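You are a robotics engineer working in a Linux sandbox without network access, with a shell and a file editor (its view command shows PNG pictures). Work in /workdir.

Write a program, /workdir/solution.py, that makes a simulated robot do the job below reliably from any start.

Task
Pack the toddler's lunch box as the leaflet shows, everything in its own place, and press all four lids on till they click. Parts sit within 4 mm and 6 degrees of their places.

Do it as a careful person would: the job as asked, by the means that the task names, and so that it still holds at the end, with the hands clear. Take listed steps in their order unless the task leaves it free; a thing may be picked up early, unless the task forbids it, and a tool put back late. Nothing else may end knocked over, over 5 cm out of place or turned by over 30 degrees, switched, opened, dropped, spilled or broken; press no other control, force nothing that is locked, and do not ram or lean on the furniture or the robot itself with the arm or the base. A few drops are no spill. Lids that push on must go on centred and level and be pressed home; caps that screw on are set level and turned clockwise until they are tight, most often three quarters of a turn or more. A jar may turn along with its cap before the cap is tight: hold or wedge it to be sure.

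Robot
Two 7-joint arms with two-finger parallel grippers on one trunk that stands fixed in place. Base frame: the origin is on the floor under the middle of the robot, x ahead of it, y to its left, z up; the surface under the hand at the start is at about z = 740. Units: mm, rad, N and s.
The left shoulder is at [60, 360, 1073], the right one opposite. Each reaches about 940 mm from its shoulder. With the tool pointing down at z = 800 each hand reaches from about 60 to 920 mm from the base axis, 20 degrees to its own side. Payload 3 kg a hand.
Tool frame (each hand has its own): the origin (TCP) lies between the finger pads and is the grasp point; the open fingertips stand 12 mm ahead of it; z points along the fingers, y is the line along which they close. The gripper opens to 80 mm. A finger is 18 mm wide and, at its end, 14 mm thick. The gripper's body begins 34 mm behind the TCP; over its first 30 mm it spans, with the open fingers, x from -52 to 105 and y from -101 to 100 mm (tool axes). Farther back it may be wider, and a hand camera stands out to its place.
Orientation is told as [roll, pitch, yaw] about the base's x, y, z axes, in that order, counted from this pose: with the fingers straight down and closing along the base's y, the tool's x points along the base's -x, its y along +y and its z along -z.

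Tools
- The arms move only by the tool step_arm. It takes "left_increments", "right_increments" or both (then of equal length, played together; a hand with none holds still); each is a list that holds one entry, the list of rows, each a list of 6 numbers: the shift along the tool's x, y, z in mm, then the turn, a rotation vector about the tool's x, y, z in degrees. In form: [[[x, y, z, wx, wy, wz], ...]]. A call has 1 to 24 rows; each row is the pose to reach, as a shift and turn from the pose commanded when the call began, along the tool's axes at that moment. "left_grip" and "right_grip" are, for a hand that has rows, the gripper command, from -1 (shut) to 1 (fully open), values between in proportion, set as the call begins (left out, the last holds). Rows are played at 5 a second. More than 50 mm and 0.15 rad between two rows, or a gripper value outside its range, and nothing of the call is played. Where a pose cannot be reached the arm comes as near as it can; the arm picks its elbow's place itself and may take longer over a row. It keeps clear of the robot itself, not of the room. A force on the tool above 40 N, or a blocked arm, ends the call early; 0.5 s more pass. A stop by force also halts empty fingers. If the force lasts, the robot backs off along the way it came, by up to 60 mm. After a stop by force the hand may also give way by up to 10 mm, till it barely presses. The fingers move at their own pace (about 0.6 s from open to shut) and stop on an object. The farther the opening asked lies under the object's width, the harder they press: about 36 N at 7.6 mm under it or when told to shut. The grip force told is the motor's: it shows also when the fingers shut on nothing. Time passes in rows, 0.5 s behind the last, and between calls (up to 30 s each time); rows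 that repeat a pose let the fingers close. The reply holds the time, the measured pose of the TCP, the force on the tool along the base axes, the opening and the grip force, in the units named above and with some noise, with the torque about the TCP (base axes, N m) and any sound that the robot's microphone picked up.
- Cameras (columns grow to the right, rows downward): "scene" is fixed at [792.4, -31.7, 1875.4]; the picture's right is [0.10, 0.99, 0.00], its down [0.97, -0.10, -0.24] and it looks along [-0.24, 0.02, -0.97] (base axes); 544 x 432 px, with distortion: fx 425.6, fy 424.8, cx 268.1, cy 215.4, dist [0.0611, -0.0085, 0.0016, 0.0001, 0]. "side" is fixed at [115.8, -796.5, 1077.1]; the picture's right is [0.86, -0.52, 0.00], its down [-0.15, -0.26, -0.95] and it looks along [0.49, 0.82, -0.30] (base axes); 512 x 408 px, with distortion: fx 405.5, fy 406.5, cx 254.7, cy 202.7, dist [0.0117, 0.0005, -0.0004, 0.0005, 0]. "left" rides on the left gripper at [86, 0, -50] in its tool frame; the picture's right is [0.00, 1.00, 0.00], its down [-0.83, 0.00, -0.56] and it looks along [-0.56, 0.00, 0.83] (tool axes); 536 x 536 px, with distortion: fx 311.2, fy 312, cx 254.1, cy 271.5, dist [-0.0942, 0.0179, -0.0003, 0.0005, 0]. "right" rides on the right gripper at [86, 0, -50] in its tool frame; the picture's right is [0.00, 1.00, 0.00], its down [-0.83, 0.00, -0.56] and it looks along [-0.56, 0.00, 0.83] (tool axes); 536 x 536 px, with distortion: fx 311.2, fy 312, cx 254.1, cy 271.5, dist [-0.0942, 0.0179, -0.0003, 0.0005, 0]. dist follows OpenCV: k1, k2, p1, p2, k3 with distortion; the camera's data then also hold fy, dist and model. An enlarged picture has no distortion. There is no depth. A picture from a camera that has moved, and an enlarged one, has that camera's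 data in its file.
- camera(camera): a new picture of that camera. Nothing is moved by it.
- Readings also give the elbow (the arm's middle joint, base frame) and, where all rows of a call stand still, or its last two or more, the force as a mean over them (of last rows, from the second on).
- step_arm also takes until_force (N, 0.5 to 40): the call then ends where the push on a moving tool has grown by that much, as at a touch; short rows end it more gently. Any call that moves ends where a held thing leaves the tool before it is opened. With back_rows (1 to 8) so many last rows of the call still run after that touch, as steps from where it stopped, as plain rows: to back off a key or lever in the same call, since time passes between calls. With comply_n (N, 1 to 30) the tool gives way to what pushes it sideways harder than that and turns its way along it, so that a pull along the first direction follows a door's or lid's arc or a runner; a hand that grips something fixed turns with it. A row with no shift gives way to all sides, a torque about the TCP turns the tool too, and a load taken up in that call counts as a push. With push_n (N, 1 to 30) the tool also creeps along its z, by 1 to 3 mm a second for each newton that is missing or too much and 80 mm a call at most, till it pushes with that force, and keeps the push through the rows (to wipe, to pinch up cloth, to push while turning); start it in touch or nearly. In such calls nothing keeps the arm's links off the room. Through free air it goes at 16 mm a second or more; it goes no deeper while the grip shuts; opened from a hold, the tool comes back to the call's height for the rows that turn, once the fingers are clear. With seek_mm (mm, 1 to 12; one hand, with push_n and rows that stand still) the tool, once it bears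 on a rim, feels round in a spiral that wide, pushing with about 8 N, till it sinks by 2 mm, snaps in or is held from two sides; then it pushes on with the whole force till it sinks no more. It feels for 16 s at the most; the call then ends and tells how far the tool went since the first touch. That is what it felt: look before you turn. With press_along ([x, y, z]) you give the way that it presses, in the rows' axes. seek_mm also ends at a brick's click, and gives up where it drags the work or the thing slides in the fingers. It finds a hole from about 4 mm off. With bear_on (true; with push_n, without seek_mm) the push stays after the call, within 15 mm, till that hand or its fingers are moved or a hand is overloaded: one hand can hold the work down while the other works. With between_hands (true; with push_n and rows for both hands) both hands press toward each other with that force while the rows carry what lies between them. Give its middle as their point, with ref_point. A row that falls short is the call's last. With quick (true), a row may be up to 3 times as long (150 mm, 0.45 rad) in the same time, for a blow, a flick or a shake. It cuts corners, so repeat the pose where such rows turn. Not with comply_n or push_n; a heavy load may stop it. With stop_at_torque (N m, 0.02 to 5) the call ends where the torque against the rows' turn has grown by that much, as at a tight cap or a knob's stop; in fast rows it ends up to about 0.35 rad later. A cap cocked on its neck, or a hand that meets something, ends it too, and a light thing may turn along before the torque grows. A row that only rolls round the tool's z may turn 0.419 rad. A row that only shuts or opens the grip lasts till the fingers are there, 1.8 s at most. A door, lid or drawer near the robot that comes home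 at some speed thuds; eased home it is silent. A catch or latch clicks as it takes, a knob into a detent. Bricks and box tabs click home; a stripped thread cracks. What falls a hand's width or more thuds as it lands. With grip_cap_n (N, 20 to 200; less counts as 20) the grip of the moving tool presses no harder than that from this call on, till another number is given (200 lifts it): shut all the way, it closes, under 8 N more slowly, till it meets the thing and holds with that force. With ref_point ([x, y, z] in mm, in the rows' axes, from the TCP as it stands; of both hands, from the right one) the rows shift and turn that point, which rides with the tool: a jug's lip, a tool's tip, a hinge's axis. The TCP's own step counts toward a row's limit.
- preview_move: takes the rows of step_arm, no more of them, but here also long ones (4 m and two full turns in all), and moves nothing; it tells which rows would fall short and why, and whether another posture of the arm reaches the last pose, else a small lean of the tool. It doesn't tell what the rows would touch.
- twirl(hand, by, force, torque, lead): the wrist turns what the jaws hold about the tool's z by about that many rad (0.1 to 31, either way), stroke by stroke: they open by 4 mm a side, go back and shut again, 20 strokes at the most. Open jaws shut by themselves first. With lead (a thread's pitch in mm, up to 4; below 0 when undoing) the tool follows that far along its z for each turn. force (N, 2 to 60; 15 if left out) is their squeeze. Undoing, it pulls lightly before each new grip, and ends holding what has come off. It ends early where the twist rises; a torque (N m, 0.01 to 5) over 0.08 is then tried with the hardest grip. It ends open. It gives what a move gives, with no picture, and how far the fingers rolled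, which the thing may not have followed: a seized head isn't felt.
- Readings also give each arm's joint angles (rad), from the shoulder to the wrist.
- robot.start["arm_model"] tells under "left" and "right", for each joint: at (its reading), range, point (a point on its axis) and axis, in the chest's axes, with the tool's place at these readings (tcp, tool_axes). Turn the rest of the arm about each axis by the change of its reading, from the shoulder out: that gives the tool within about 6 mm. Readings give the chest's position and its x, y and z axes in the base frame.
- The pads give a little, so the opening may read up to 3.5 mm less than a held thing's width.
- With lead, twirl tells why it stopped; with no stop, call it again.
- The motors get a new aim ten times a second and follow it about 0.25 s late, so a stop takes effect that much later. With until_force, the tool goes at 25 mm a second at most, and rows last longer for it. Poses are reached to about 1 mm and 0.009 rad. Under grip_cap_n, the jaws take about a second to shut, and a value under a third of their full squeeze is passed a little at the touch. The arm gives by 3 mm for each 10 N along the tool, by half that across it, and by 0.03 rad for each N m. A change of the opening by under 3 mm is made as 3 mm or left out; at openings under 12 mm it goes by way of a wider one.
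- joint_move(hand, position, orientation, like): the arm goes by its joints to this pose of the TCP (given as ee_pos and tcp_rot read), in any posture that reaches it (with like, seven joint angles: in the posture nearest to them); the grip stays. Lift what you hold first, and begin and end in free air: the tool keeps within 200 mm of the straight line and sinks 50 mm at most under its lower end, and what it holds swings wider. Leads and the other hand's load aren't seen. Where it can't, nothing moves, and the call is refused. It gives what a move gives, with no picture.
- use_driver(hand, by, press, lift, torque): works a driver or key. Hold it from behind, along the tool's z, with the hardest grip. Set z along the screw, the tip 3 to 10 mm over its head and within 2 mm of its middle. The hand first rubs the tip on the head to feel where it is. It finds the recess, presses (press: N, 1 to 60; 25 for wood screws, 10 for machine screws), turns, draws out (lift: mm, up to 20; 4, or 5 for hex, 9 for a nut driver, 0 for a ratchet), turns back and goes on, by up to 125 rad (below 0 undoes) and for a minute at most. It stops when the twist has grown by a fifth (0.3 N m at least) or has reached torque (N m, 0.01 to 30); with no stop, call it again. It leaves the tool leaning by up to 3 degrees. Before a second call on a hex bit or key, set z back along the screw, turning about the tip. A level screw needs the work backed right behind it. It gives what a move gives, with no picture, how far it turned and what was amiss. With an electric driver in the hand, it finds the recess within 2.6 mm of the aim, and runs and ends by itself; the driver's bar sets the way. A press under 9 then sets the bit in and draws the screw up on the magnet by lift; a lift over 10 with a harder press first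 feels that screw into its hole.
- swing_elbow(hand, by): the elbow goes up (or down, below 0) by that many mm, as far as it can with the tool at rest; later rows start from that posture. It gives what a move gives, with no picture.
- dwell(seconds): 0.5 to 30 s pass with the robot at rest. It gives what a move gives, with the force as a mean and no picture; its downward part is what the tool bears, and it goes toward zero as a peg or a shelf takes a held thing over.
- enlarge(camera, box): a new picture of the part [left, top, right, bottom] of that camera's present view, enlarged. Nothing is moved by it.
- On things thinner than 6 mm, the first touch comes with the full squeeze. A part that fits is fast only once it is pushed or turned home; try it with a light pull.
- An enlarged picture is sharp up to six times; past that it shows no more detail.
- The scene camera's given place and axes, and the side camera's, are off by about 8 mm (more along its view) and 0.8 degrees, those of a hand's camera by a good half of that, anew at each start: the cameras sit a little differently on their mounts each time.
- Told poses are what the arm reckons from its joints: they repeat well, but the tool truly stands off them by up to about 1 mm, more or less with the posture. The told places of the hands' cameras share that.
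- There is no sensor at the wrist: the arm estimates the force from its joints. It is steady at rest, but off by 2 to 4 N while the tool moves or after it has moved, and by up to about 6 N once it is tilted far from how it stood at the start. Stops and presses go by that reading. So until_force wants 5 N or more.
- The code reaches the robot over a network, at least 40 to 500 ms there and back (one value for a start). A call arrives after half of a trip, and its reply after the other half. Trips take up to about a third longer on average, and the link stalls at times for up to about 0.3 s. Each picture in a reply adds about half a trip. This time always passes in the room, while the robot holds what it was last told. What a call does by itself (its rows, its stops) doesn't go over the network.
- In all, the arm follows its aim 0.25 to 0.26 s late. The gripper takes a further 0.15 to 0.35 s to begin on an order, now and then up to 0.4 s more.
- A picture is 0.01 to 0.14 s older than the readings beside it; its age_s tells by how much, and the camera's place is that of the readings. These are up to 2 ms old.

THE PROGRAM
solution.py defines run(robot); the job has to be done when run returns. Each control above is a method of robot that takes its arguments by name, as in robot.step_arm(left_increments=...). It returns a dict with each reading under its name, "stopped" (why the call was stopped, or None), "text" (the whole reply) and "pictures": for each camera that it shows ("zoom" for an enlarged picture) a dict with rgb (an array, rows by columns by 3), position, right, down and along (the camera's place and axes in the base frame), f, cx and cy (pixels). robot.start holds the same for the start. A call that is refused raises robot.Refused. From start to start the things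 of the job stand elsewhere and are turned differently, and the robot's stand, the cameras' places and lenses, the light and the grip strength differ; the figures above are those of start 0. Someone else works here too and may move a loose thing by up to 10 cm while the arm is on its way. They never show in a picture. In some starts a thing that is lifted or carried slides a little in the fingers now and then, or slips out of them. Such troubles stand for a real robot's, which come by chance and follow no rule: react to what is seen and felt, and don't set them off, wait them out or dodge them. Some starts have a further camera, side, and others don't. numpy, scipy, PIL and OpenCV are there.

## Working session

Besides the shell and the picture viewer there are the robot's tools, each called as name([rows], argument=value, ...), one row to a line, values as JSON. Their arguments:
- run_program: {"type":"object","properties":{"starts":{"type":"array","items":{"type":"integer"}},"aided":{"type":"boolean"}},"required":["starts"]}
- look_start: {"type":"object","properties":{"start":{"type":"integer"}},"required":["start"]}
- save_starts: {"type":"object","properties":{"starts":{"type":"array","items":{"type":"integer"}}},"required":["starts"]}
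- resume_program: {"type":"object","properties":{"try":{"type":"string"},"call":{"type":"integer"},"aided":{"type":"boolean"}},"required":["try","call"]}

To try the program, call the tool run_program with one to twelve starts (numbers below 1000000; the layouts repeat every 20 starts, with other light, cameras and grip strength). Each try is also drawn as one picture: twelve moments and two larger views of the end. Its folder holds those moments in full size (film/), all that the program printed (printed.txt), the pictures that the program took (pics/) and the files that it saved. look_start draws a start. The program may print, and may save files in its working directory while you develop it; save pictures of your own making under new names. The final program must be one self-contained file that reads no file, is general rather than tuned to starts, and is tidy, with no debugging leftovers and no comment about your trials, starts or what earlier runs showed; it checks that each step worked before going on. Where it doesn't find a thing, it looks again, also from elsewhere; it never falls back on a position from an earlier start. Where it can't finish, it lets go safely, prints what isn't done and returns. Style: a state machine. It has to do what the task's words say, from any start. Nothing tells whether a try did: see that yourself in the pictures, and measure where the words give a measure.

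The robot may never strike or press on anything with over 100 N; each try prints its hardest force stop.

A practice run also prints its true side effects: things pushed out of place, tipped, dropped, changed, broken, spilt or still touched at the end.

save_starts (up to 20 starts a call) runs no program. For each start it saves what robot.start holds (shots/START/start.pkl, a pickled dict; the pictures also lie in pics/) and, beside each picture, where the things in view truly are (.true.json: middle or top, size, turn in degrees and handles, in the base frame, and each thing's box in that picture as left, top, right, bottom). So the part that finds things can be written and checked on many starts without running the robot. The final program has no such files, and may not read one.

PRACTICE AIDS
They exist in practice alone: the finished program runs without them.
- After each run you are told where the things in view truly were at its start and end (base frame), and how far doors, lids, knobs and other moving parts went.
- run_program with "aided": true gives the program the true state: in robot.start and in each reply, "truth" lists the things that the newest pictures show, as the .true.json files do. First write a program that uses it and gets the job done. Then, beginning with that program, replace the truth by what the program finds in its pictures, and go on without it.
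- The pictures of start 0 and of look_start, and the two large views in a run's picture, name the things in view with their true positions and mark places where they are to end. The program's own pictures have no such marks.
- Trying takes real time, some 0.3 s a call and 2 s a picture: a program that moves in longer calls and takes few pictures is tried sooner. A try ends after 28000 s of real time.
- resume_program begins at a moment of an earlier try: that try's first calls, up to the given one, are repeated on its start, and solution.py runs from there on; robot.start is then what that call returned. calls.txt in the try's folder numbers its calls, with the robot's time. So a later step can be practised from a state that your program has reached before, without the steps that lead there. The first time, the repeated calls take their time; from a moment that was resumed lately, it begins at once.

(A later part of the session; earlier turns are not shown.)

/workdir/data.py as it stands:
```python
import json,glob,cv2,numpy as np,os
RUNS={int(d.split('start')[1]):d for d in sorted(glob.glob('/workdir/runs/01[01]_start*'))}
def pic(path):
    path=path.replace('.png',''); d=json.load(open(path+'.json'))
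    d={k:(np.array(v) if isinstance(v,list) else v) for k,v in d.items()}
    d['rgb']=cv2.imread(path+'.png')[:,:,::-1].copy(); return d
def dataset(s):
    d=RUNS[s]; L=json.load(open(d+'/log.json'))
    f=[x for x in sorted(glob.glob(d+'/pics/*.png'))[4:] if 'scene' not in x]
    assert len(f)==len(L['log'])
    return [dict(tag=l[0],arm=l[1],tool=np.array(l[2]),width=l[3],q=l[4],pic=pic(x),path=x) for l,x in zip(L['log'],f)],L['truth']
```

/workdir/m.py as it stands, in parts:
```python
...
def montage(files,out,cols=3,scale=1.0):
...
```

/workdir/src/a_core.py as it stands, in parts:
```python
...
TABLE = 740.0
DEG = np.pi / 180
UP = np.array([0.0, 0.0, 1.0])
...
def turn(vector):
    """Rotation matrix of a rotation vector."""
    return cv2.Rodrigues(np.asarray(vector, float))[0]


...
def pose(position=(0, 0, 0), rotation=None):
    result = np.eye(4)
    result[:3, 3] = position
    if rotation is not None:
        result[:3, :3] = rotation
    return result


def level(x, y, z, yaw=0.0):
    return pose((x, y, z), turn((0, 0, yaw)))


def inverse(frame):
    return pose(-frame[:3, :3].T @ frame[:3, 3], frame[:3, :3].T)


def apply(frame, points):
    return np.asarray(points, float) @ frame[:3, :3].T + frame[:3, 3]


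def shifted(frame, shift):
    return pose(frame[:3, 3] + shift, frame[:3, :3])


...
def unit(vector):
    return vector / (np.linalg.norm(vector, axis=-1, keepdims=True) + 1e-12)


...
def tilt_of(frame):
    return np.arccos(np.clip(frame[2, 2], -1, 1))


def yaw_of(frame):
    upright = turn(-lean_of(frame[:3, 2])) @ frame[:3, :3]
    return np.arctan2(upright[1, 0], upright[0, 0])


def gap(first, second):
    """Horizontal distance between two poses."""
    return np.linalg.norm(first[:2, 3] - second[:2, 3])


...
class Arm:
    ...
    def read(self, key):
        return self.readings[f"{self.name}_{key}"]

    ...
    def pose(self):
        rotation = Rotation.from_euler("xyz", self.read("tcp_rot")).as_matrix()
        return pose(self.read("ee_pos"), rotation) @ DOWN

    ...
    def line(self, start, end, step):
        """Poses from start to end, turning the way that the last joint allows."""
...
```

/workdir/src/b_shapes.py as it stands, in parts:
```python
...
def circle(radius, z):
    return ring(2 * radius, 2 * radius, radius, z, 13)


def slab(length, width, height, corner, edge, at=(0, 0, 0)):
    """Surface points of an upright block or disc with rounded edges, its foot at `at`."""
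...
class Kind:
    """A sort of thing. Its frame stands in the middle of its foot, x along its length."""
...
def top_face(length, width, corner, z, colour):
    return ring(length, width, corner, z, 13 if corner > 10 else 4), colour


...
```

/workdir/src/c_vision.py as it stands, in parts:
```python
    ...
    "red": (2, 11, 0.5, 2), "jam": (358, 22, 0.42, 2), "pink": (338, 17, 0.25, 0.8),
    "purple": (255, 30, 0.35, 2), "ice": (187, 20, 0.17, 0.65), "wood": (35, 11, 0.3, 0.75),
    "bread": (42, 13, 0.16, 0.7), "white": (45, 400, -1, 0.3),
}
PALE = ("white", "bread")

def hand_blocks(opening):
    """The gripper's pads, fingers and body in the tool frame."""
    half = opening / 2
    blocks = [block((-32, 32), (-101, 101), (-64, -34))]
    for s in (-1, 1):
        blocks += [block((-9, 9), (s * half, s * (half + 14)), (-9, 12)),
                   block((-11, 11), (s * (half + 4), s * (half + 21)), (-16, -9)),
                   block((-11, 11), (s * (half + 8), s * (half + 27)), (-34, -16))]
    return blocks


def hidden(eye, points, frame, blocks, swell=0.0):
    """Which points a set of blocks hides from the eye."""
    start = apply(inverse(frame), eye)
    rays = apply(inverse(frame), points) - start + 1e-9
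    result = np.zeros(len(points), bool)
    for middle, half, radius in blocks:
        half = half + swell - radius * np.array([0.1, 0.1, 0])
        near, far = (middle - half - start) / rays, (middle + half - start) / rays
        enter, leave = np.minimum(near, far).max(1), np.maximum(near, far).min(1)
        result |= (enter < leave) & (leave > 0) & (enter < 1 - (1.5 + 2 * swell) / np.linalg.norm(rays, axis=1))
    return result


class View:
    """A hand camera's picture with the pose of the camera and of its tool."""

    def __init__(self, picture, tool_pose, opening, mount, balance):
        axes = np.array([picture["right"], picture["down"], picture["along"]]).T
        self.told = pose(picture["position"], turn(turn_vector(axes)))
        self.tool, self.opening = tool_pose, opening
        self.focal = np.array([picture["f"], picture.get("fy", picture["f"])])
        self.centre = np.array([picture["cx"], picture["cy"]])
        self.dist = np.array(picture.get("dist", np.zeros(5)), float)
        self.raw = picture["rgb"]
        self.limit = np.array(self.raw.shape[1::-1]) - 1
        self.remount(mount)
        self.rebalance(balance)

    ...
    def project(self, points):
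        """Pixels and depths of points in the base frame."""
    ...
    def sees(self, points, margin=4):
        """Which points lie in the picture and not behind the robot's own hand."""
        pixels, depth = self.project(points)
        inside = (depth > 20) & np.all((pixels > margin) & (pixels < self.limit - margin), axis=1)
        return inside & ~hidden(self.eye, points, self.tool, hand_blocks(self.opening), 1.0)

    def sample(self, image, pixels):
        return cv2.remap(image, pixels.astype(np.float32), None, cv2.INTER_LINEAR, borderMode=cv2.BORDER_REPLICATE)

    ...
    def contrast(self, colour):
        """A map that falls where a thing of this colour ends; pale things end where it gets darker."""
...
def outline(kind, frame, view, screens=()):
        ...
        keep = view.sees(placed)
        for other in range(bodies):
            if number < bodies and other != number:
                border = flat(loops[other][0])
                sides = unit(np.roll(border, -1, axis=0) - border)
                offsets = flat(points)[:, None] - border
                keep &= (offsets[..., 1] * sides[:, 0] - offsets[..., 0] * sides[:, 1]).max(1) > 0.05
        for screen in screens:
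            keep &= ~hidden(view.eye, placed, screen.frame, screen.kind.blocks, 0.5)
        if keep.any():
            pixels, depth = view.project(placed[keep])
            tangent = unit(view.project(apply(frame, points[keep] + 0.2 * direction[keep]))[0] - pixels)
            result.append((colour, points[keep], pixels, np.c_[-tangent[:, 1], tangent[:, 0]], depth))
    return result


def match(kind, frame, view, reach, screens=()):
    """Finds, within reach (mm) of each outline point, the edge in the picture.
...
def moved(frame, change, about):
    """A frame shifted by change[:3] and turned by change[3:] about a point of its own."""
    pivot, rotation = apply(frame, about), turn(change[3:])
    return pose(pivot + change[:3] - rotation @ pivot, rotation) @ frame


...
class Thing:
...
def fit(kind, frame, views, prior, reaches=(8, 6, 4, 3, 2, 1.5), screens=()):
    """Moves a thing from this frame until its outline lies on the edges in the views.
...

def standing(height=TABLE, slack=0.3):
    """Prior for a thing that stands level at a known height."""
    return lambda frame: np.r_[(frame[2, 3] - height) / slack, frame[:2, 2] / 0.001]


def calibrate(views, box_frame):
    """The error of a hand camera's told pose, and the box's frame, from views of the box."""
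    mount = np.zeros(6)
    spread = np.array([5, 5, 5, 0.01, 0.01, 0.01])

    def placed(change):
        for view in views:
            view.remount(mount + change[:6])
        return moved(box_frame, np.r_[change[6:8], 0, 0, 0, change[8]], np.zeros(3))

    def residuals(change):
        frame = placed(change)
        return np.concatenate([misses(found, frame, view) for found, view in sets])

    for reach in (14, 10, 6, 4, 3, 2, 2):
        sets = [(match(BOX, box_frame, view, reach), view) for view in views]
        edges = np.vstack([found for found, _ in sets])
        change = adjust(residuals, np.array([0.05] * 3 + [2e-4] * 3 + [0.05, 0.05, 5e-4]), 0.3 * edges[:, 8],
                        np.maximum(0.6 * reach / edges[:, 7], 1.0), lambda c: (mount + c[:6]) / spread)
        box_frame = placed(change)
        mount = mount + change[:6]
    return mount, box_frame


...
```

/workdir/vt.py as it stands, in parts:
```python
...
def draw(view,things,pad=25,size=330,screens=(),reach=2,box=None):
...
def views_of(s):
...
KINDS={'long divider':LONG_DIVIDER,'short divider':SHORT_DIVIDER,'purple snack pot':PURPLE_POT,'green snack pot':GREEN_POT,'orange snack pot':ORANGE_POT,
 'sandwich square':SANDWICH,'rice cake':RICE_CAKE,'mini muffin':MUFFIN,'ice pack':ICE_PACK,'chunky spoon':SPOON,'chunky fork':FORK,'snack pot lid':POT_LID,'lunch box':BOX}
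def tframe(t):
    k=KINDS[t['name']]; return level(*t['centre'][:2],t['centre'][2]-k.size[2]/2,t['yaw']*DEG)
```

View /workdir/a.png

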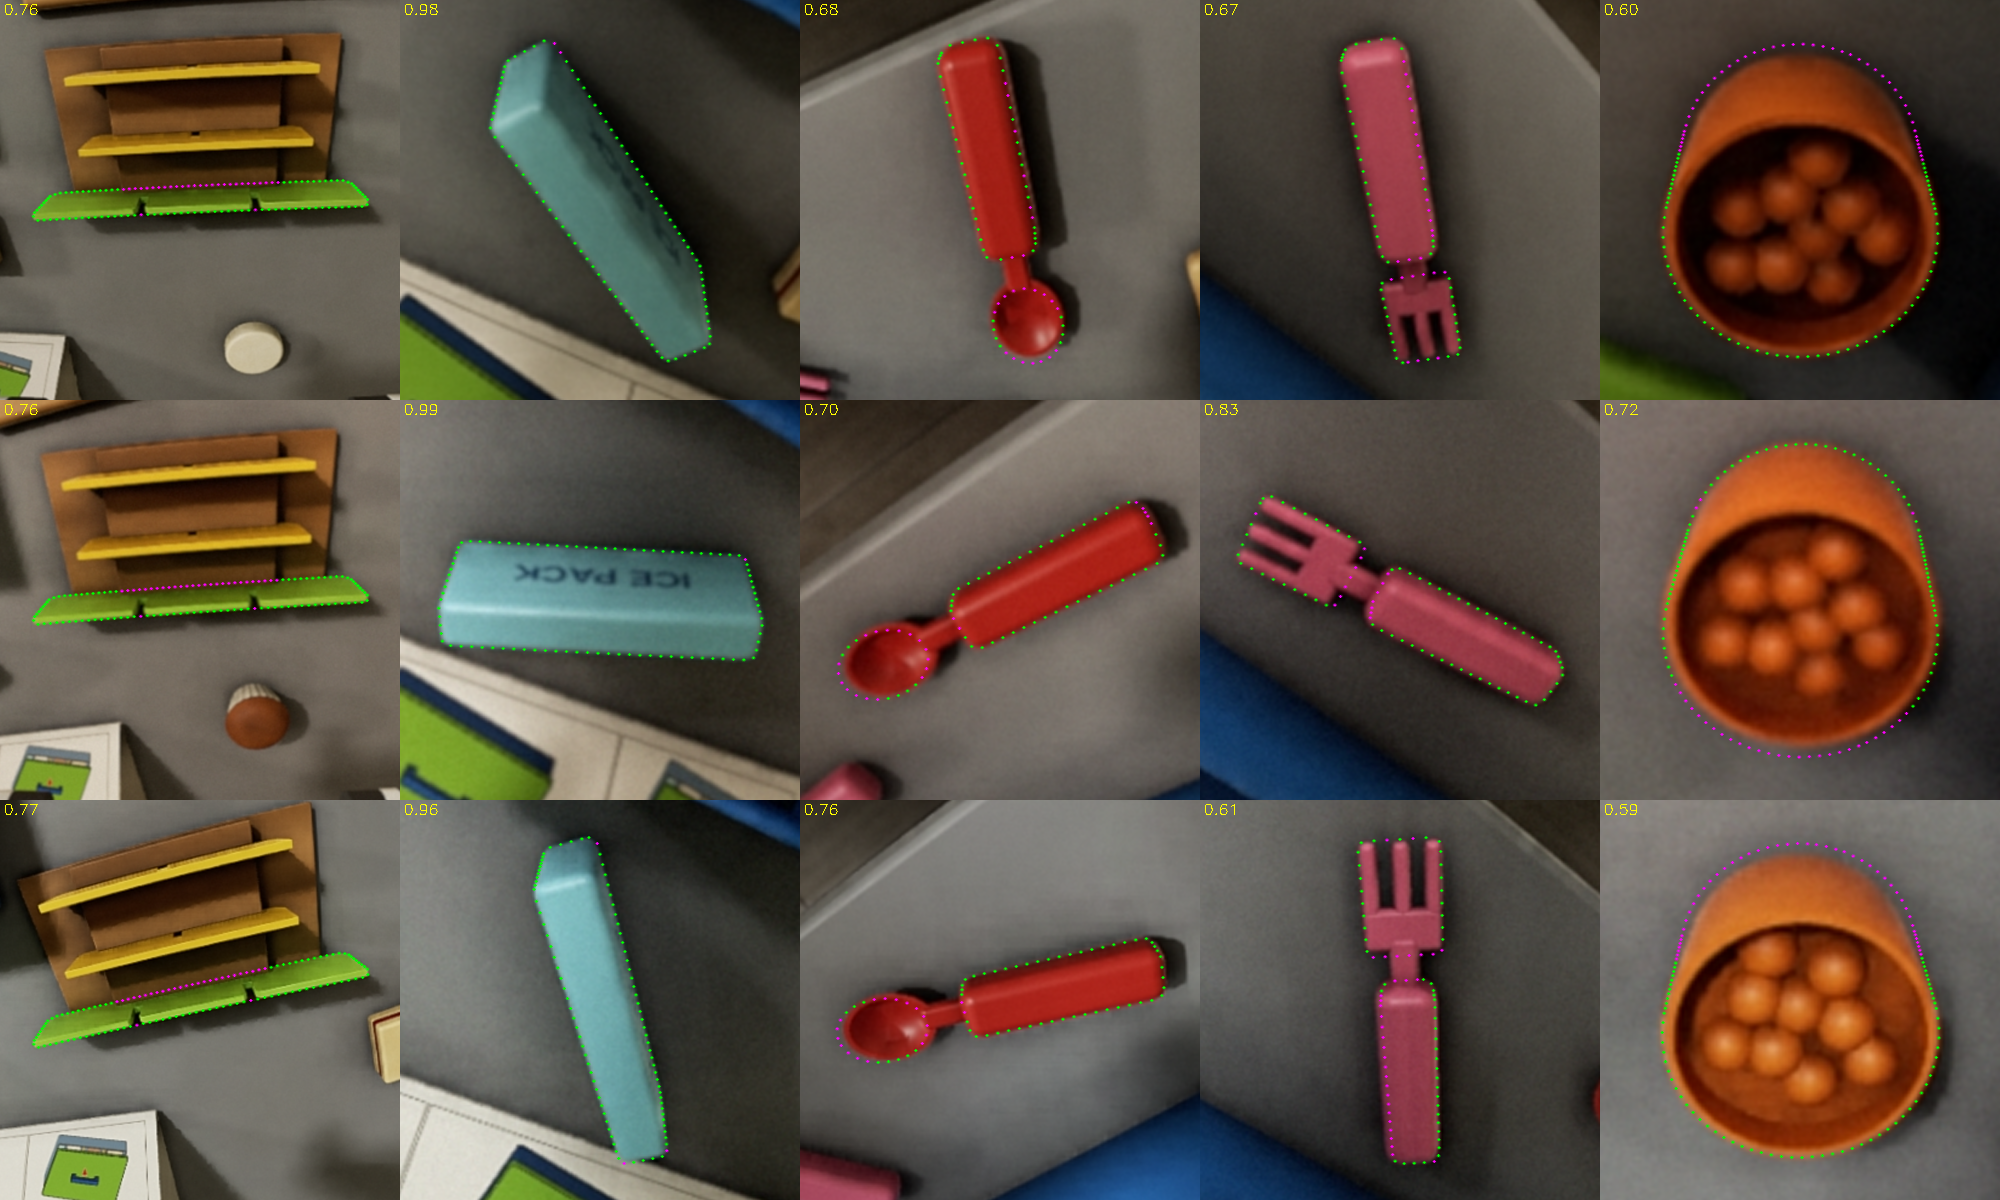

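```bash
cd /workdir && cat > shp.py <<'EOF'
from vt import *
import sys
from scipy.optimize import minimize
np.set_printoptions(precision=2,suppress=True,linewidth=200)
def mk_pot(p,c): return Kind('p',c,(50,50,38),0,[(np.vstack([circle(p[0],0),circle(p[1],p[2]),circle(p[3],p[4])]),c)])
def mk_spoon(p,c):
    h=slab(p[0],p[1],p[2],p[3],p[3],(p[0]/2-52.5,0,0))
    b=np.vstack([circle(p[4]*np.cos(a),0)*(p[5]/p[4],1,1)+(p[6],0,p[7]-p[8]*np.sin(a)) for a in (0,.4,.8,1.2)])
    return Kind('s',c,(105,23,16),1,[(h,c),(b,c)])
def mk_fork(p,c):
    h=slab(p[0],p[1],p[2],p[3],p[3],(p[0]/2-52,0,0))
    return Kind('f',c,(104,22,16),1,[(h,c),(slab(p[4],p[5],p[6],1.5,1.5,(p[7],0,p[8])),c)])
def mk_rice(p,c): return Kind('r',c,(50,50,16),0,[(slab(p[0],p[0],p[1],p[0]/2,p[2]),c)],[top_face(p[3],p[3],p[3]/2,p[4],c)])
def mk_sand(p,c):
    jam=np.array([[p[4],-22,p[5]],[p[4],22,p[5]],[p[4],22,p[6]],[p[4],-22,p[6]]])
    return Kind('s',c,(50,50,22),4,[(slab(p[0],p[0],p[1],p[2],p[3]),c)],[(apply(level(0,0,0,k*np.pi/2),jam),'jam') for k in range(4)])
def mk_muf(p,c):
    dome=[circle(p[0]*np.cos(a),p[1]+p[2]*np.sin(a)) for a in np.radians([0,15,30,45,60,75,88])]+[circle(p[3],p[4])]
    return Kind('m',c,(50,50,41),0,[(np.vstack(dome),'brown'),(np.vstack([circle(p[5],0),circle(p[3],p[4])]),'white')])
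def mk_ice(p,c): return Kind('i',c,(118,20,46),2,[(slab(p[0],p[1],p[2],p[3],p[3]),c)])
CASES={'pot':(mk_pot,[21,25,4,25,38],['purple snack pot','orange snack pot']),'spoon':(mk_spoon,[62,16,16,3,11.5,14,37.5,11,6],['chunky spoon']),
'fork':(mk_fork,[62,16,16,3,30,22,5,37,5],['chunky fork']),'rice':(mk_rice,[50,16,3,48,15],['rice cake']),'lid':(mk_rice,[57,11,1.5,56,10.5],['snack pot lid']),
'sand':(mk_sand,[50,22,3,2.5,24.5,9,13],['sandwich square']),'muf':(mk_muf,[25,27,14,24.5,26,18.5],['mini muffin']),'ice':(mk_ice,[118,20,46,3],['ice pack'])}
DATA={s:views_of(s) for s in [20,21,23,24,25,27,28,31]}
for case in sys.argv[1:]:
    mk,p0,names=CASES[case]; items=[]
    for s,(D,T,res) in DATA.items():
        for t in T:
            if t['name'] in names and not t['tilt']:
                f=tframe(t); k=KINDS[t['name']]; h=round((f[2,3]-740)/2)*2+740
                for v in sorted([e['view'] for e in D if e['tag']==t['name']],key=lambda v:gap(v.tool,f))[:2]:
                    if gap(v.tool,f)>40: continue
                    kk=mk(p0,k.colour)
                    th=max([fit(kk,f@level(0,0,0,a),[v],standing(h,.02)) for a in ([0,np.pi] if k.symmetry==1 else [0])],key=lambda t:t.score)
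                    items.append([k.colour,th.frame,v,h])
    def cost(p,keep=False):
        c=[];ks={}
        for it in items:
            k=ks.setdefault(it[0],mk(p,it[0]))
            f=fit(k,it[1],[it[2]],standing(it[3],.02),(2.5,)).frame
            if keep: it[1]=f
            m=match(k,f,it[2],2.5); d=np.minimum(abs(m[:,9]*m[:,7]),1.5)
            c.append((m[:,8]*(np.log1p((d/.4)**2)-2.7)).mean())
        return np.mean(c)+.002*np.sum((np.array(p)-p0)**2)
    p=np.array(p0,float); best=cost(p,True); b0=best
    for st in (1,1,.5,.5,.25,.25):
        for i in range(len(p)):
            for sg in (1,-1):
                q=p.copy(); q[i]+=sg*st; c=cost(q)
                if c<best: p,best=q,c; break
        best=cost(p,True)
    print(case,len(items),p,'%.2f -> %.2f'%(b0,best),flush=True)
EOF
(python3 shp.py pot spoon fork ice &  python3 shp.py rice lid sand muf; wait)
```

```text
rice 24 [49.75 16.    2.75 49.75 14.  ] -2.04 -> -2.28
lid 8 [56.5  11.5   1.5  56.25 10.5 ] -2.35 -> -2.50
sand 20 [50.   21.5   2.75  2.5  25.   10.   14.5 ] -2.06 -> -2.12
muf 8 [24.25 27.25 15.5  27.   23.75 17.25] -1.85 -> -2.44
```

```bash
cd /workdir && python3 - <<'EOF'
from vt import *
D,T=dataset(23)
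montage([e['pic']['rgb'][:,:,::-1] for e in D if e['tag']=='survey'],'a.png',4,0.9)
EOF
```

```text
(no output)
```

View /workdir/a.png

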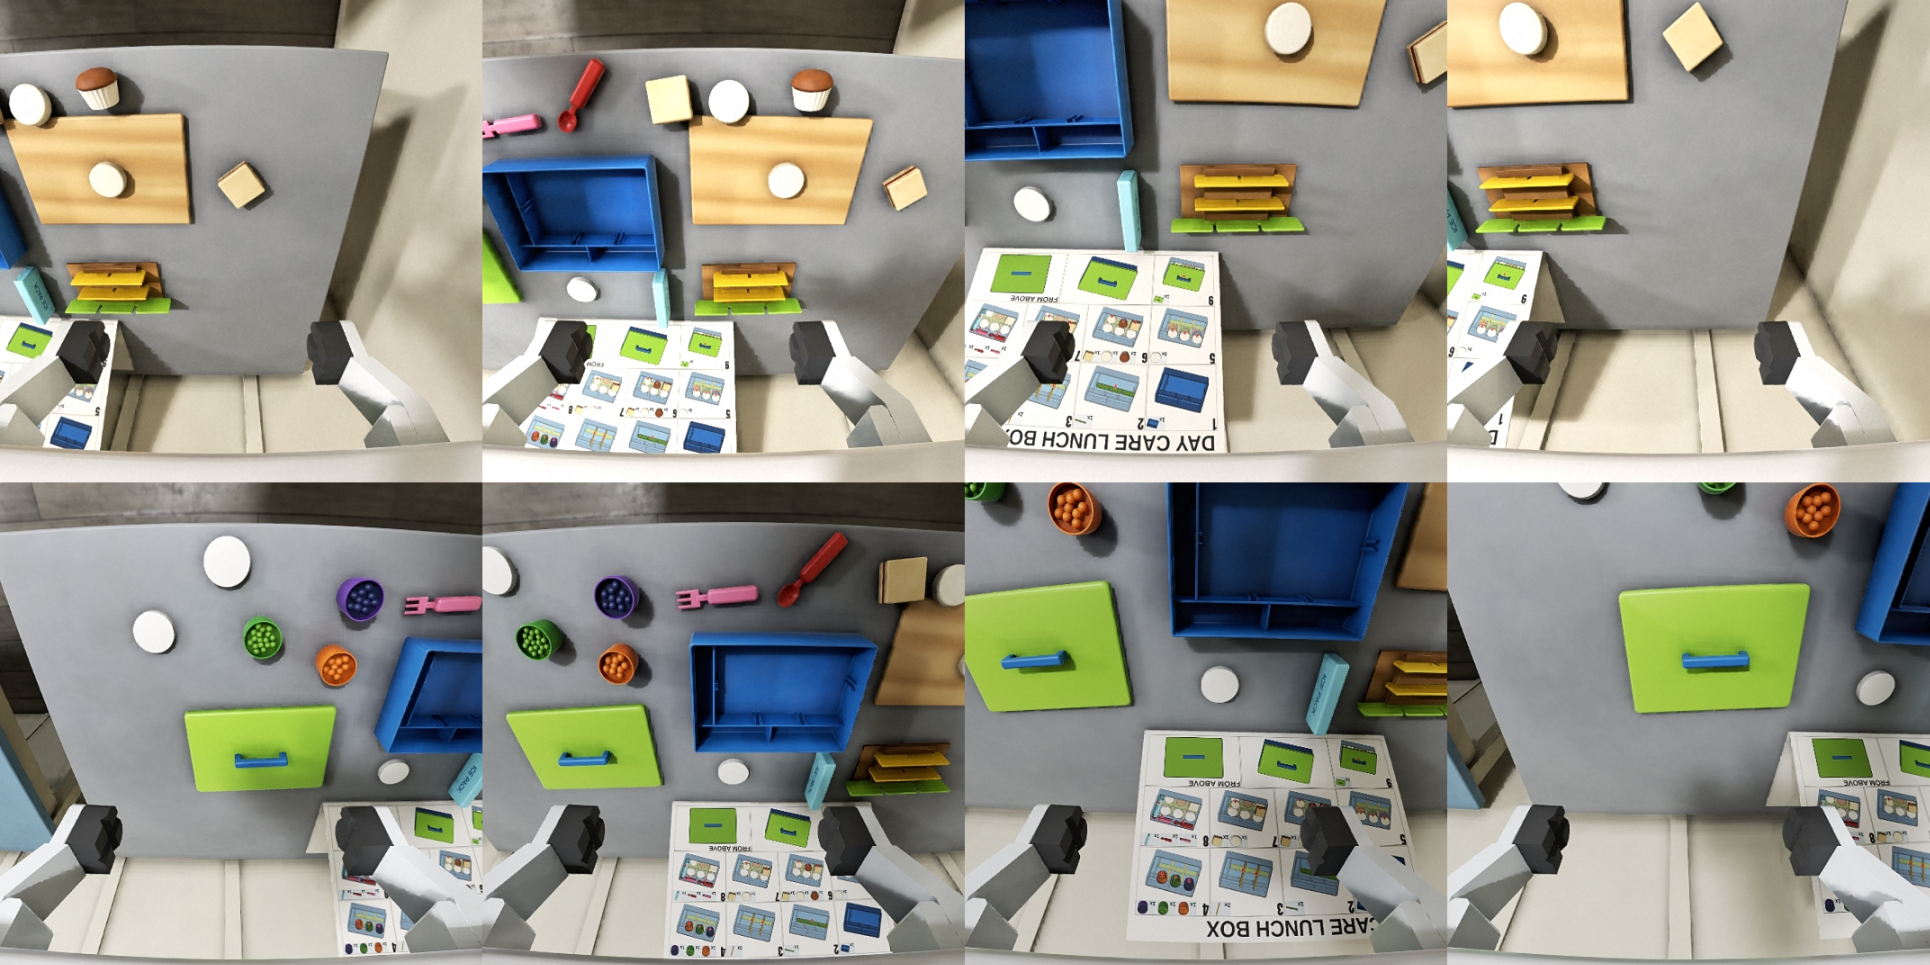

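```bash
cd /workdir && python3 shp.py pot spoon fork ice
```

```text
pot 16 [21.75 23.    3.5  25.   38.  ] -1.39 -> -2.52
spoon 8 [62.25 16.   16.    3.   12.25 14.5  36.25  9.25  6.75] -1.78 -> -2.02
fork 8 [63.25 17.5  14.5   3.75 29.75 22.    3.75 37.    4.5 ] -1.86 -> -2.29
ice 3 [118.5   20.25  45.     4.  ] -2.29 -> -2.60
```

```bash
cd /workdir && python3 - <<'EOF'
from vt import *
# top-down mosaics at several heights to measure the cover, board, rack and leaflet
D,T,res=views_of(23)
V=[e['view'] for e in D if e['tag']=='survey']
def ortho(v,x0,x1,y0,y1,z,k=3):
    X,Y=np.meshgrid(np.arange(x0,x1,1/k),np.arange(y0,y1,1/k),indexing='ij')
    px,_=v.project(np.c_[X.ravel(),Y.ravel(),np.full(X.size,z)])
    return v.sample(v.raw,px.reshape(*X.shape,2))[:,:,::-1].copy()
for t in T[:4]: print(t)
c=T[3]['centre']; c=[t for t in T if t['name']=='short divider']; c=max(c,key=lambda t:t['centre'][0])['centre']
ims=[ortho(v,c[0]-75,c[0]+75,c[1]-110,c[1]+110,746) for v in (V[2],V[3])]+[ortho([e['view'] for e in D if e['tag']=='long divider'][0],c[0]-75,c[0]+75,c[1]-110,c[1]+110,746)]
for im in ims:
    for x in range(0,im.shape[1],30): cv2.line(im,(x,0),(x,6 if x%150 else 14),(255,255,255),1)
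    for y in range(0,im.shape[0],30): cv2.line(im,(0,y),(6 if y%150 else 14,y),(255,255,255),1)
montage(ims,'a.png',3)
EOF
ls runs/00[789]_start0/pics | head -80 | tr '\n' ' '
```

```text
{'name': 'lunch box', 'centre': [645.0, -50.0, 768.0], 'size': [238.0, 172.0, 56.0], 'yaw': -90.0, 'tilt': 0, 'foot_top_z': [740.0, 796.0]}
{'name': 'long divider', 'centre': [845.0, 220.0, 764.0], 'size': [201.0, 4.0, 36.0], 'yaw': -89.0, 'tilt': 0, 'foot_top_z': [746.0, 782.0]}
{'name': 'short divider', 'centre': [773.0, 218.0, 764.0], 'size': [128.0, 4.0, 36.0], 'yaw': -89.0, 'tilt': 0, 'foot_top_z': [746.0, 782.0]}
{'name': 'short divider', 'centre': [809.0, 219.0, 764.0], 'size': [128.0, 4.0, 36.0], 'yaw': -89.0, 'tilt': 0, 'foot_top_z': [746.0, 782.0]}
runs/007_start0/pics: 000_left.json 000_left.png 000_right.json 000_right.png 000_scene.json 000_scene.png 000_side.json 000_side.png 002_zoom.json 002_zoom.png 003_zoom.json 003_zoom.png 006_zoom.json 006_zoom.png 007_zoom.json 007_zoom.png 017_left.json 017_left.png 022_scene.json 022_scene.png 031_left.json 031_left.png 035_scene.json 035_scene.png 044_left.json 044_left.png 049_scene.json 049_scene.png 059_right.json 059_right.png 064_scene.json 064_scene.png 072_right.json 072_right.png 077_scene.json 077_scene.png 085_right.json 085_right.png 090_scene.json 090_scene.png 091_right.json 091_right.png  runs/008_start0/pics: 095_right.json 095_right.png 104_right.json 104_right.png 108_right.json 108_right.png 123_right.json 123_right.png 128_right.json 128_right.png 142_right.json 142_right.png 147_right.json 147_right.png 154_scene.json 154_scene.png 163_left.json 163_left.png 173_left.json 173_left.png 183_left.json 183_left.png 194_left.json 194_left.png 205_left.json 205_left.png 217_left.json 217_left.png  runs/009_start0/pics: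 228_left.json 228_left.png 230_left.json 230_left.png 234_scene.json 
```

View /workdir/a.png

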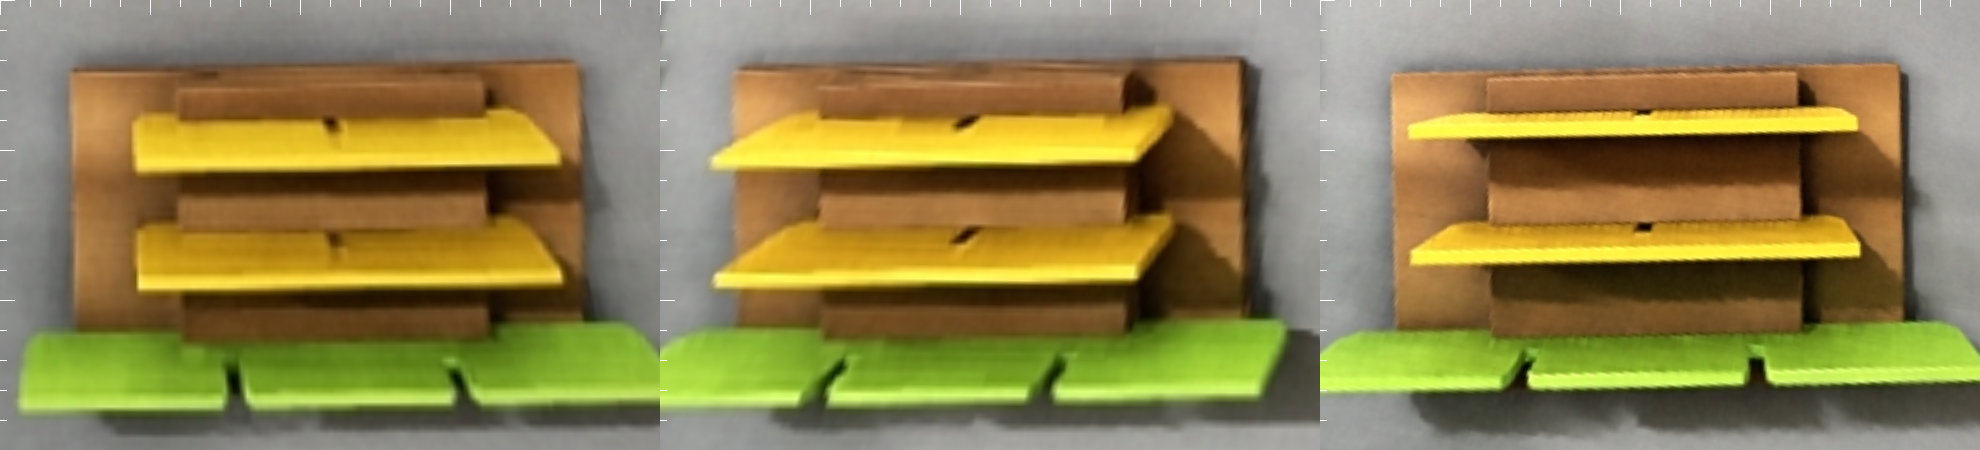

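```bash
cd /workdir && cat > src/b_shapes.py <<'EOF'


# ----------------------------------------------------------------------------- the parts

def ring(length, width, radius, z, steps=6):
    """A rectangle with round corners (a circle if the radius is half its size) at height z."""
    angles = np.linspace(0, np.pi / 2, steps)
    corners = []
    for quarter, (sx, sy) in enumerate([(1, 1), (-1, 1), (-1, -1), (1, -1)]):
        a = angles + quarter * np.pi / 2
        corners.append(np.c_[sx * (length / 2 - radius) + radius * np.cos(a),
                             sy * (width / 2 - radius) + radius * np.sin(a), np.full(steps, z)])
    return np.vstack(corners)


def circle(radius, z):
    return ring(2 * radius, 2 * radius, radius, z, 13)


def slab(length, width, height, corner, edge, at=(0, 0, 0)):
    """Surface points of an upright block or disc with rounded edges, its foot at `at`."""
    rings = []
    for angle in np.linspace(0, np.pi / 2, 4):
        inset, rise = edge * (1 - np.cos(angle)), edge * (1 - np.sin(angle))
        for z in (rise, height - rise):
            rings.append(ring(length - 2 * inset, width - 2 * inset, max(corner - inset, 0), z,
                              13 if corner > 10 else 4))
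    return np.vstack(rings) + at


def block(x, y, z):
    """The eight corners of a block given by its extents."""
    return np.array([(a, b, c) for a in x for b in y for c in z], float)


def lying(points, rotation):
    """The frame of a body that is turned by a rotation vector and rests on the level z = 0."""
    frame = pose(rotation=turn(rotation))
    placed = apply(frame, points)
    return shifted(frame, -np.r_[(placed.min(0) + placed.max(0))[:2] / 2, placed[:, 2].min()])


@dataclass(eq=False)
class Kind:
    """A sort of thing. Its frame stands in the middle of its foot, x along its length."""
    name: str
    colour: str
    symmetry: int                               # equal turns about z; 0 for round
    hulls: list                                 # convex bodies that show: (points, colour)
    faces: list = field(default_factory=list)   # flat faces, anticlockwise: (points, colour)
    solids: list = None                         # convex bodies that hide things and stop the hand
    count: int = 1
    falls: tuple = ()                           # turns to the other ways in which it can lie

    def __post_init__(self):
        self.solids = self.solids or [points for points, _ in self.hulls]
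        self.points = np.vstack([points for points, _ in self.hulls])
        self.size = np.ptp(self.points, axis=0)
        self.middle = np.array([0, 0, self.size[2] / 2])
        self.rests = [np.eye(4)] + [lying(self.points, np.array(fall) * DEG) for fall in self.falls]


def make_pot(colour):
    body = np.vstack([circle(21.8, 0), circle(23, 3.5), circle(25, 38)])
    return Kind(f"{colour} pot", colour, 0, [(body, colour)])


def make_disc(name, diameter, height, edge, count):
    return Kind(name, "white", 0, [(slab(diameter, diameter, height, diameter / 2, edge), "white")],
                [(circle(diameter / 2 - 0.15, height - 0.7 * edge), "white")], count=count)


def make_divider(name, colour, length, count):
    body = np.vstack([ring(length - 8, 4, 0, 0, 1), ring(length, 4, 0, 5, 1), ring(length, 4, 0, 36, 1)])
    return Kind(name, colour, 2, [(body, colour)], count=count)


def make_fork():
    handle, head = slab(63, 16.5, 15.5, 3.3, 3.3, (-20.5, 0, 0)), slab(30, 22, 4, 1.5, 1.5, (37, 0, 4.8))
    return Kind("fork", "pink", 1, [(handle, "pink"), (head, "pink")])


def make_spoon():
    handle = slab(63, 16.5, 15.5, 3.3, 3.3, (-20.5, 0, 0))
    bowl = [circle(12 * np.cos(a), 9.3 - 6.7 * np.sin(a)) * (1.2, 1, 1) + (37.3, 0, 0) for a in (0, 0.4, 0.8, 1.2)]
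    return Kind("spoon", "red", 1, [(handle, "red"), (np.vstack(bowl), "red")])


def make_sandwich():
    jam = np.array([[25, -22, 9.7], [25, 22, 9.7], [25, 22, 14], [25, -22, 14]])
    faces = [(apply(level(0, 0, 0, k * np.pi / 2), jam), "jam") for k in range(4)]
    return Kind("sandwich", "bread", 4, [(slab(50, 50, 22, 3, 2.5), "bread")], faces, count=2)


def make_muffin():
    dome = [circle(25.3 * np.cos(a), 25.5 + 16 * np.sin(a)) for a in np.radians([0, 15, 30, 45, 60, 75, 88])]
    case = np.vstack([circle(17.8, 0), circle(24.8, 24.5)])
    return Kind("muffin", "brown", 0, [(np.vstack(dome), "brown"), (case, "white")], falls=([0, 106, 0],))


def make_box():
    body = np.vstack([ring(170.5, 236.5, 4, 0.3), ring(172, 238, 5, 3), ring(172, 238, 5, RIM - 1),
                      ring(170.8, 236.8, 4.4, RIM)])
    walls = [block((s * 83, s * 86), (-119, 119), (0, RIM)) for s in (-1, 1)]
    walls += [block((-86, 86), (s * 116, s * 119), (0, RIM)) for s in (-1, 1)]
    return Kind("lunch box", "blue", 1, [(body, "blue")], solids=walls + PARTITIONS)


def make_cover():
    plate = slab(247, 181, 11, 6, 3)
    return Kind("box lid", "lime", 2, [(plate, "lime")], solids=[plate, block((-45, 45), (-7, 7), (11, 38))])


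def make_leaflet():
    """It leans back, along its own y, from its foot."""
    def strip(near, far):
        return np.array([(x, 150 * k, 270 * k) for x in (-212, 212) for k in (near, far)])

    return Kind("leaflet", "white", 1, [(strip(0, 1), "white")],
                solids=[block((-212, 212), (150 * k / 30, 150), (0, 9 * k + 9)) for k in range(30)])


FLOOR, RIM = 4.0, 56.0
PARTITIONS = [block((47, 50), (-116, 116), (0, 40)), block((-83, 47), (-90, -87), (0, 40)),
              block((50, 83), (-1.5, 1.5), (0, 40))]
BOX, COVER, LEAFLET = make_box(), make_cover(), make_leaflet()
BOARD = Kind("cutting board", "wood", 2, [(slab(230, 160, 10, 3, 2), "wood")])
RACK = Kind("rack", "tan", 2, [(slab(170, 106, 6, 1, 1), "tan")],
            solids=[block((-85, 85), (-53, 53), (0, 6))] + [
                block((-50, 50), (y + s * 3, y + s * 9), (0, 17)) for y in (-36, 0, 36) for s in (-1, 1)])
LONG_DIVIDER = make_divider("long divider", "lime", 201, 1)
SHORT_DIVIDER = make_divider("short divider", "yellow", 128, 2)
ORANGE_POT, GREEN_POT, PURPLE_POT = (make_pot(colour) for colour in ("orange", "green", "purple"))
POT_LID = make_disc("pot lid", 56.7, 11.3, 1.5, 3)
RICE_CAKE = make_disc("rice cake", 50, 16, 2.8, 2)
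SANDWICH, MUFFIN, FORK, SPOON = make_sandwich(), make_muffin(), make_fork(), make_spoon()
ICE_PACK = Kind("ice pack", "ice", 2, [(slab(118.3, 20.2, 45.6, 3.7, 3.7), "ice")])
EOF
python3 - <<'EOF'
import re
s=open('/workdir/src/c_vision.py').read()
a=s.index('def hand_blocks'); b=s.index('class View')
s=s[:a]+'''def hand_blocks(opening):
    """The gripper's body, pads and fingers in the tool frame."""
    half = opening / 2
    blocks = [block((-32, 32), (-101, 101), (-64, -34))]
    for s in (-1, 1):
        blocks += [block((-9, 9), (s * half, s * (half + 14)), (-9, 12)),
                   block((-11, 11), (s * (half + 4), s * (half + 21)), (-16, -9)),
                   block((-11, 11), (s * (half + 8), s * (half + 27)), (-34, -16))]
    return blocks


def hidden(eye, points, frame, solids, swell=0.0):
    """Which points the bounding blocks of some solids hide from the eye."""
    start = apply(inverse(frame), eye)
    rays = apply(inverse(frame), points) - start + 1e-9
    near = (np.array([solid.min(0) for solid in solids])[:, None] - swell - start) / rays
    far = (np.array([solid.max(0) for solid in solids])[:, None] + swell - start) / rays
    enter, leave = np.minimum(near, far).max(2), np.maximum(near, far).min(2)
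    return np.any((enter < leave) & (leave > 0) & (enter < 1 - (1.5 + 2 * swell) / np.linalg.norm(rays, axis=1)), axis=0)


'''+s[b:]
s=s.replace('''        self.tool, self.opening = tool_pose, opening
''','''        self.tool, self.hand = tool_pose, hand_blocks(opening)
''')
s=s.replace("hand_blocks(self.opening), 1.0)","self.hand, 1.0)")
s=s.replace("screen.kind.blocks","screen.kind.solids")
s=s.replace('''    def sample(self, image, pixels):''','''    def field(self):
        """1 for the pixels that show the room, 0 for those of the hand and of the picture's border."""
        if "field" not in self.maps:
            rows, columns = np.mgrid[:self.limit[1] + 1:4, :self.limit[0] + 1:4]
            flat = cv2.undistortPoints(((np.c_[columns.ravel(), rows.ravel()] - self.centre) / self.focal)[:, None],
                                       np.eye(3), self.dist)[:, 0]
            seen = self.sees(apply(self.frame, 500 * np.c_[flat, np.ones(len(flat))])).reshape(rows.shape)
            self.maps["field"] = cv2.resize(cv2.erode(seen.astype(np.float32), np.ones((3, 3))), self.raw.shape[1::-1])
        return self.maps["field"]

    def sample(self, image, pixels):''')
s=s.replace('''"wood": (35, 11, 0.3, 0.75),
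''','''"wood": (35, 11, 0.3, 0.75),
    "tan": (25, 11, 0.42, 0.9),
''')
a=s.index('def standing'); b=s.index('def calibrate')
s=s[:a]+'''def resting(kind, start, height=0.3, lean=0.001):
    """Prior for a thing that keeps the height and the lean of its start, within these slacks."""
    level_of = apply(start, kind.middle)[2]
    return lambda frame: np.r_[(apply(frame, kind.middle)[2] - level_of) / height, (frame[2, :3] - start[2, :3]) / lean]


'''+s[b:]
open('/workdir/src/c_vision.py','w').write(s)
EOF
cat > src/d_search.py <<'EOF'


# ----------------------------------------------------------------------------- finding

GRID = 3.0
WORK_AREA = np.array([[240.0, -720.0], [1060.0, 720.0]])


def plan_view(colour, height, views, area):
    """How strongly the views show a colour at each place of a level plane."""
    x, y = np.mgrid[area[0, 0]:area[1, 0]:GRID, area[0, 1]:area[1, 1]:GRID]
    points = np.c_[x.ravel(), y.ravel(), np.full(x.size, height)]
    total, weights = np.zeros(x.shape), np.full(x.shape, 0.03)
    for view in views:
        pixels = view.project(points)[0].reshape(*x.shape, 2)
        steepness = ((view.eye[2] - height) / np.linalg.norm(points - view.eye, axis=1)).reshape(x.shape)
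        weight = view.sample(view.field(), pixels) * steepness ** 4
        total += weight * (view.sample(view.contrast(colour), pixels) - np.median(view.contrast(colour)[::8, ::8]))
        weights += weight
    return (total / weights).astype(np.float32)


def stencil(kind, frame):
    """A filter that answers to a thing's footprint standing out from its surround."""
    half = int(np.linalg.norm(kind.size[:2]) / 2 / GRID) + 9
    inside = np.zeros((2 * half + 1,) * 2, np.uint8)
    for points, colour in kind.hulls:
        if colour == kind.colour:
            corners = (apply(frame, points)[:, 1::-1] / GRID + half) * 16
            cv2.fillConvexPoly(inside, cv2.convexHull(corners.astype(np.int32)), 1, shift=4)
    away = cv2.distanceTransform(1 - inside, cv2.DIST_L2, 3)
    core = (inside > 0) & (cv2.distanceTransform(inside, cv2.DIST_L2, 3) < 7)
    surround = (away > 1) & (away < 6)
    return (core / core.sum() - surround / surround.sum()).astype(np.float32)


def guesses(kind, rest, views, area, number):
    """The likeliest frames on the table for a thing that lies in this way."""
    image = plan_view(kind.colour, TABLE + min(apply(rest, kind.middle)[2] + 3, 22), views, area)
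    order = kind.symmetry if tilt_of(rest) < 0.1 else 1
    step = np.clip(14 / max(kind.size[:2]), 4 * DEG, 30 * DEG)
    yaws = np.arange(0, 2 * np.pi / order, step) if order else [0.0]
    answers = np.array([cv2.filter2D(image, -1, stencil(kind, level(0, 0, 0, yaw) @ rest)) for yaw in yaws])
    best = answers.max(0)
    peaks = np.argwhere((best == cv2.dilate(best, np.ones((13, 13)))) & (best > 0.1))
    frames = []
    for i, j in sorted(peaks, key=lambda peak: -best[tuple(peak)])[:number]:
        yaw = yaws[answers[:, i, j].argmax()]
        turns = [0] if order != 1 else [0, np.pi] if kind.symmetry else np.arange(8) * np.pi / 4
        frames += [level(*(area[0] + GRID * np.array([i, j])), TABLE, yaw + extra) @ rest for extra in turns]
    return frames


def best_views(kind, frame, views, number=4):
    """The views that show most of a thing, and from nearest."""
    points = apply(frame, kind.points[::max(len(kind.points) // 24, 1)])
    merits = [view.sees(points).mean() ** 2 / np.linalg.norm(view.eye - frame[:3, 3]) for view in views]
    return [views[k] for k in np.argsort(merits)[::-1][:number] if merits[k] > 0.1 * max(merits)]


def footings(kind, frame, supports):
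    """The ways in which a thing at this place may rest: on the table, on a support, or against its edge.

    Yields each as a starting frame, its prior and the handicap of its score.
    """
    middle = apply(frame, kind.middle)
    base = shifted(frame, UP * (TABLE - apply(frame, kind.points)[:, 2].min()))
    on_table = True
    for support in supports:
        local, half = apply(inverse(support.frame), middle)[:2], support.kind.size[:2] / 2
        outward = local - np.clip(local, -half + 6, half - 6)
        beyond, height = (abs(local) - half).max(), support.kind.size[2]
        on_table &= beyond > -6
        if beyond < 6:
            start = shifted(base, UP * height)
            yield start, resting(kind, start), 0.0
        if -6 < beyond < max(kind.size[:2]) / 2 + 8 and kind.size[0] < 150:
            down = unit(support.frame[:3, :2] @ outward)
            slope = np.arctan2(height, max(kind.size[:2]) * 0.75)
            start = moved(base, np.r_[0, 0, height * 0.7, slope * np.cross(UP, down)], kind.middle)
            yield start, resting(kind, start, 2.0, 0.1), 0.03
    if on_table:
        yield base, resting(kind, base), 0.0


def settle(kind, frame, views, supports, screens=(), reaches=(10, 6, 4, 2.5, 1.5)):
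    """The best fit of a thing near this frame."""
    views = best_views(kind, frame, views)
    fits = [Thing(kind, frame)]
    for start, prior, handicap in footings(kind, frame, supports) if views else ():
        fits.append(fit(kind, start, views, prior, reaches, screens))
        fits[-1].score -= handicap
    return max(fits, key=lambda thing: thing.score)


def search(kind, views, supports=(), screens=(), area=WORK_AREA):
    """All that looks like this kind of thing in the views, the best first."""
    number = kind.count + (6 if kind.colour in PALE else 2)
    reaches = (25, 15, 10, 6, 4, 2.5, 1.5) if kind.size[0] > 150 else (10, 6, 4, 2.5, 1.5)
    found = [settle(kind, frame, views, supports, screens, reaches)
             for rest in kind.rests for frame in guesses(kind, rest, views, area, number)]
    return sorted(found, key=lambda thing: -thing.score)
EOF
python3 - <<'EOF'
s=open('/workdir/vt.py').read()
s=s.replace("[abc]_*","[abcd]_*")
s+='''
def standing(h=TABLE,slack=.3): return lambda frame: np.r_[(frame[2, 3] - h) / slack, frame[:2, 2] / 0.001]
def surv(D): return [e['view'] for e in D if e['tag'] in('survey','calib')]
'''
open('/workdir/vt.py','w').write(s)
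EOF
cat > t5.py <<'EOF'
from vt import *
np.set_printoptions(precision=1,suppress=True,linewidth=200)
ims=[]
for s in [23,20,24]:
    D,T,res=views_of(s); V=surv(D)
    for k in (BOX,COVER,BOARD,RACK,LEAFLET):
        t0=time.time(); F=search(k,V)
        print(s,k.name,' | '.join('%s %.0f %.2f/%d'%(t.frame[:2,3],yaw_of(t.frame)/DEG,t.score,t.seen) for t in F[:3]),'%.1fs'%(time.time()-t0))
        if k is not BOX: ims.append(draw(best_views(k,F[0].frame,V)[0],F[:1],size=480))
montage(ims,'a.png',4)
EOF
python3 t5.py
```

```text
23 lunch box [644.6 -50.4] -0 0.93/864 | [644.6 -50.4] 180 0.93/864 | [644.9 -21.1] -0 0.53/916 1.7s
23 box lid [ 769.4 -366.6] 93 0.90/860 | [ 737.7 -400.7] 3 0.39/819 | [ 733.9 -336.3] 3 0.38/828 0.8s
23 cutting board [589.9 235.7] 91 0.43/747 | [623.2 288.5] -0 0.38/760 | [557.  288.6] -0 0.38/747 0.8s
23 rack [810.2 218.2] 91 0.56/560 | [842.7 187.2] 1 0.30/509 | [758.2 217.5] 91 0.29/560 0.7s
23 leaflet [430.2 340. ] -90 0.36/816 | [430.3 296.5] -90 0.34/835 | [414.4 316.8] 90 0.29/462 1.8s
20 lunch box [643.4  49. ] -0 0.89/864 | [643.4  49. ] 180 0.89/864 | [644.   83.1] 180 0.46/916 1.5s
20 box lid [ 745.3 -241. ] 90 0.81/858 | [ 711.7 -208.6] -0 0.42/854 | [ 711.4 -273.1] -0 0.42/858 0.8s
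20 cutting board [632.4 320.7] 1 0.44/704 | [596.8 354.8] 91 0.44/757 | [566.  319.2] 1 0.38/764 0.8s
20 rack [756.3 331.6] 90 0.53/531 | [629.1 324.7] 91 0.40/560 | [569.1 402.9] 91 0.17/490 0.7s
20 leaflet [428.4 247.7] -90 0.40/792 | [428.7 365.4] -90 0.36/824 | [416.  357.3] 90 0.26/419 2.2s
24 lunch box [643.4   8. ] -5 0.93/864 | [643.4   8. ] 175 0.93/864 | [645.8  38.4] -5 0.50/916 1.6s
24 box lid [ 766.9 -298.2] 98 0.71/858 | [ 738.7 -334.8] 8 0.40/841 | [ 729.8 -271.8] 8 0.38/829 0.8s
24 cutting board [350.6  59.4] 90 0.49/414 | [591.5 290.9] 94 0.44/759 | [554.3 323.4] 4 0.34/761 0.8s
24 rack [756.3 271. ] 87 0.50/532 | [705.3 244.7] -5 0.32/560 | [666.1 275.6] 87 0.21/560 0.8s
24 leaflet [429.3 360.5] -90 0.35/833 | [ 414.3 -462.9] 90 0.29/249 | [ 429.7 -452.8] -90 0.23/634 2.1s
```

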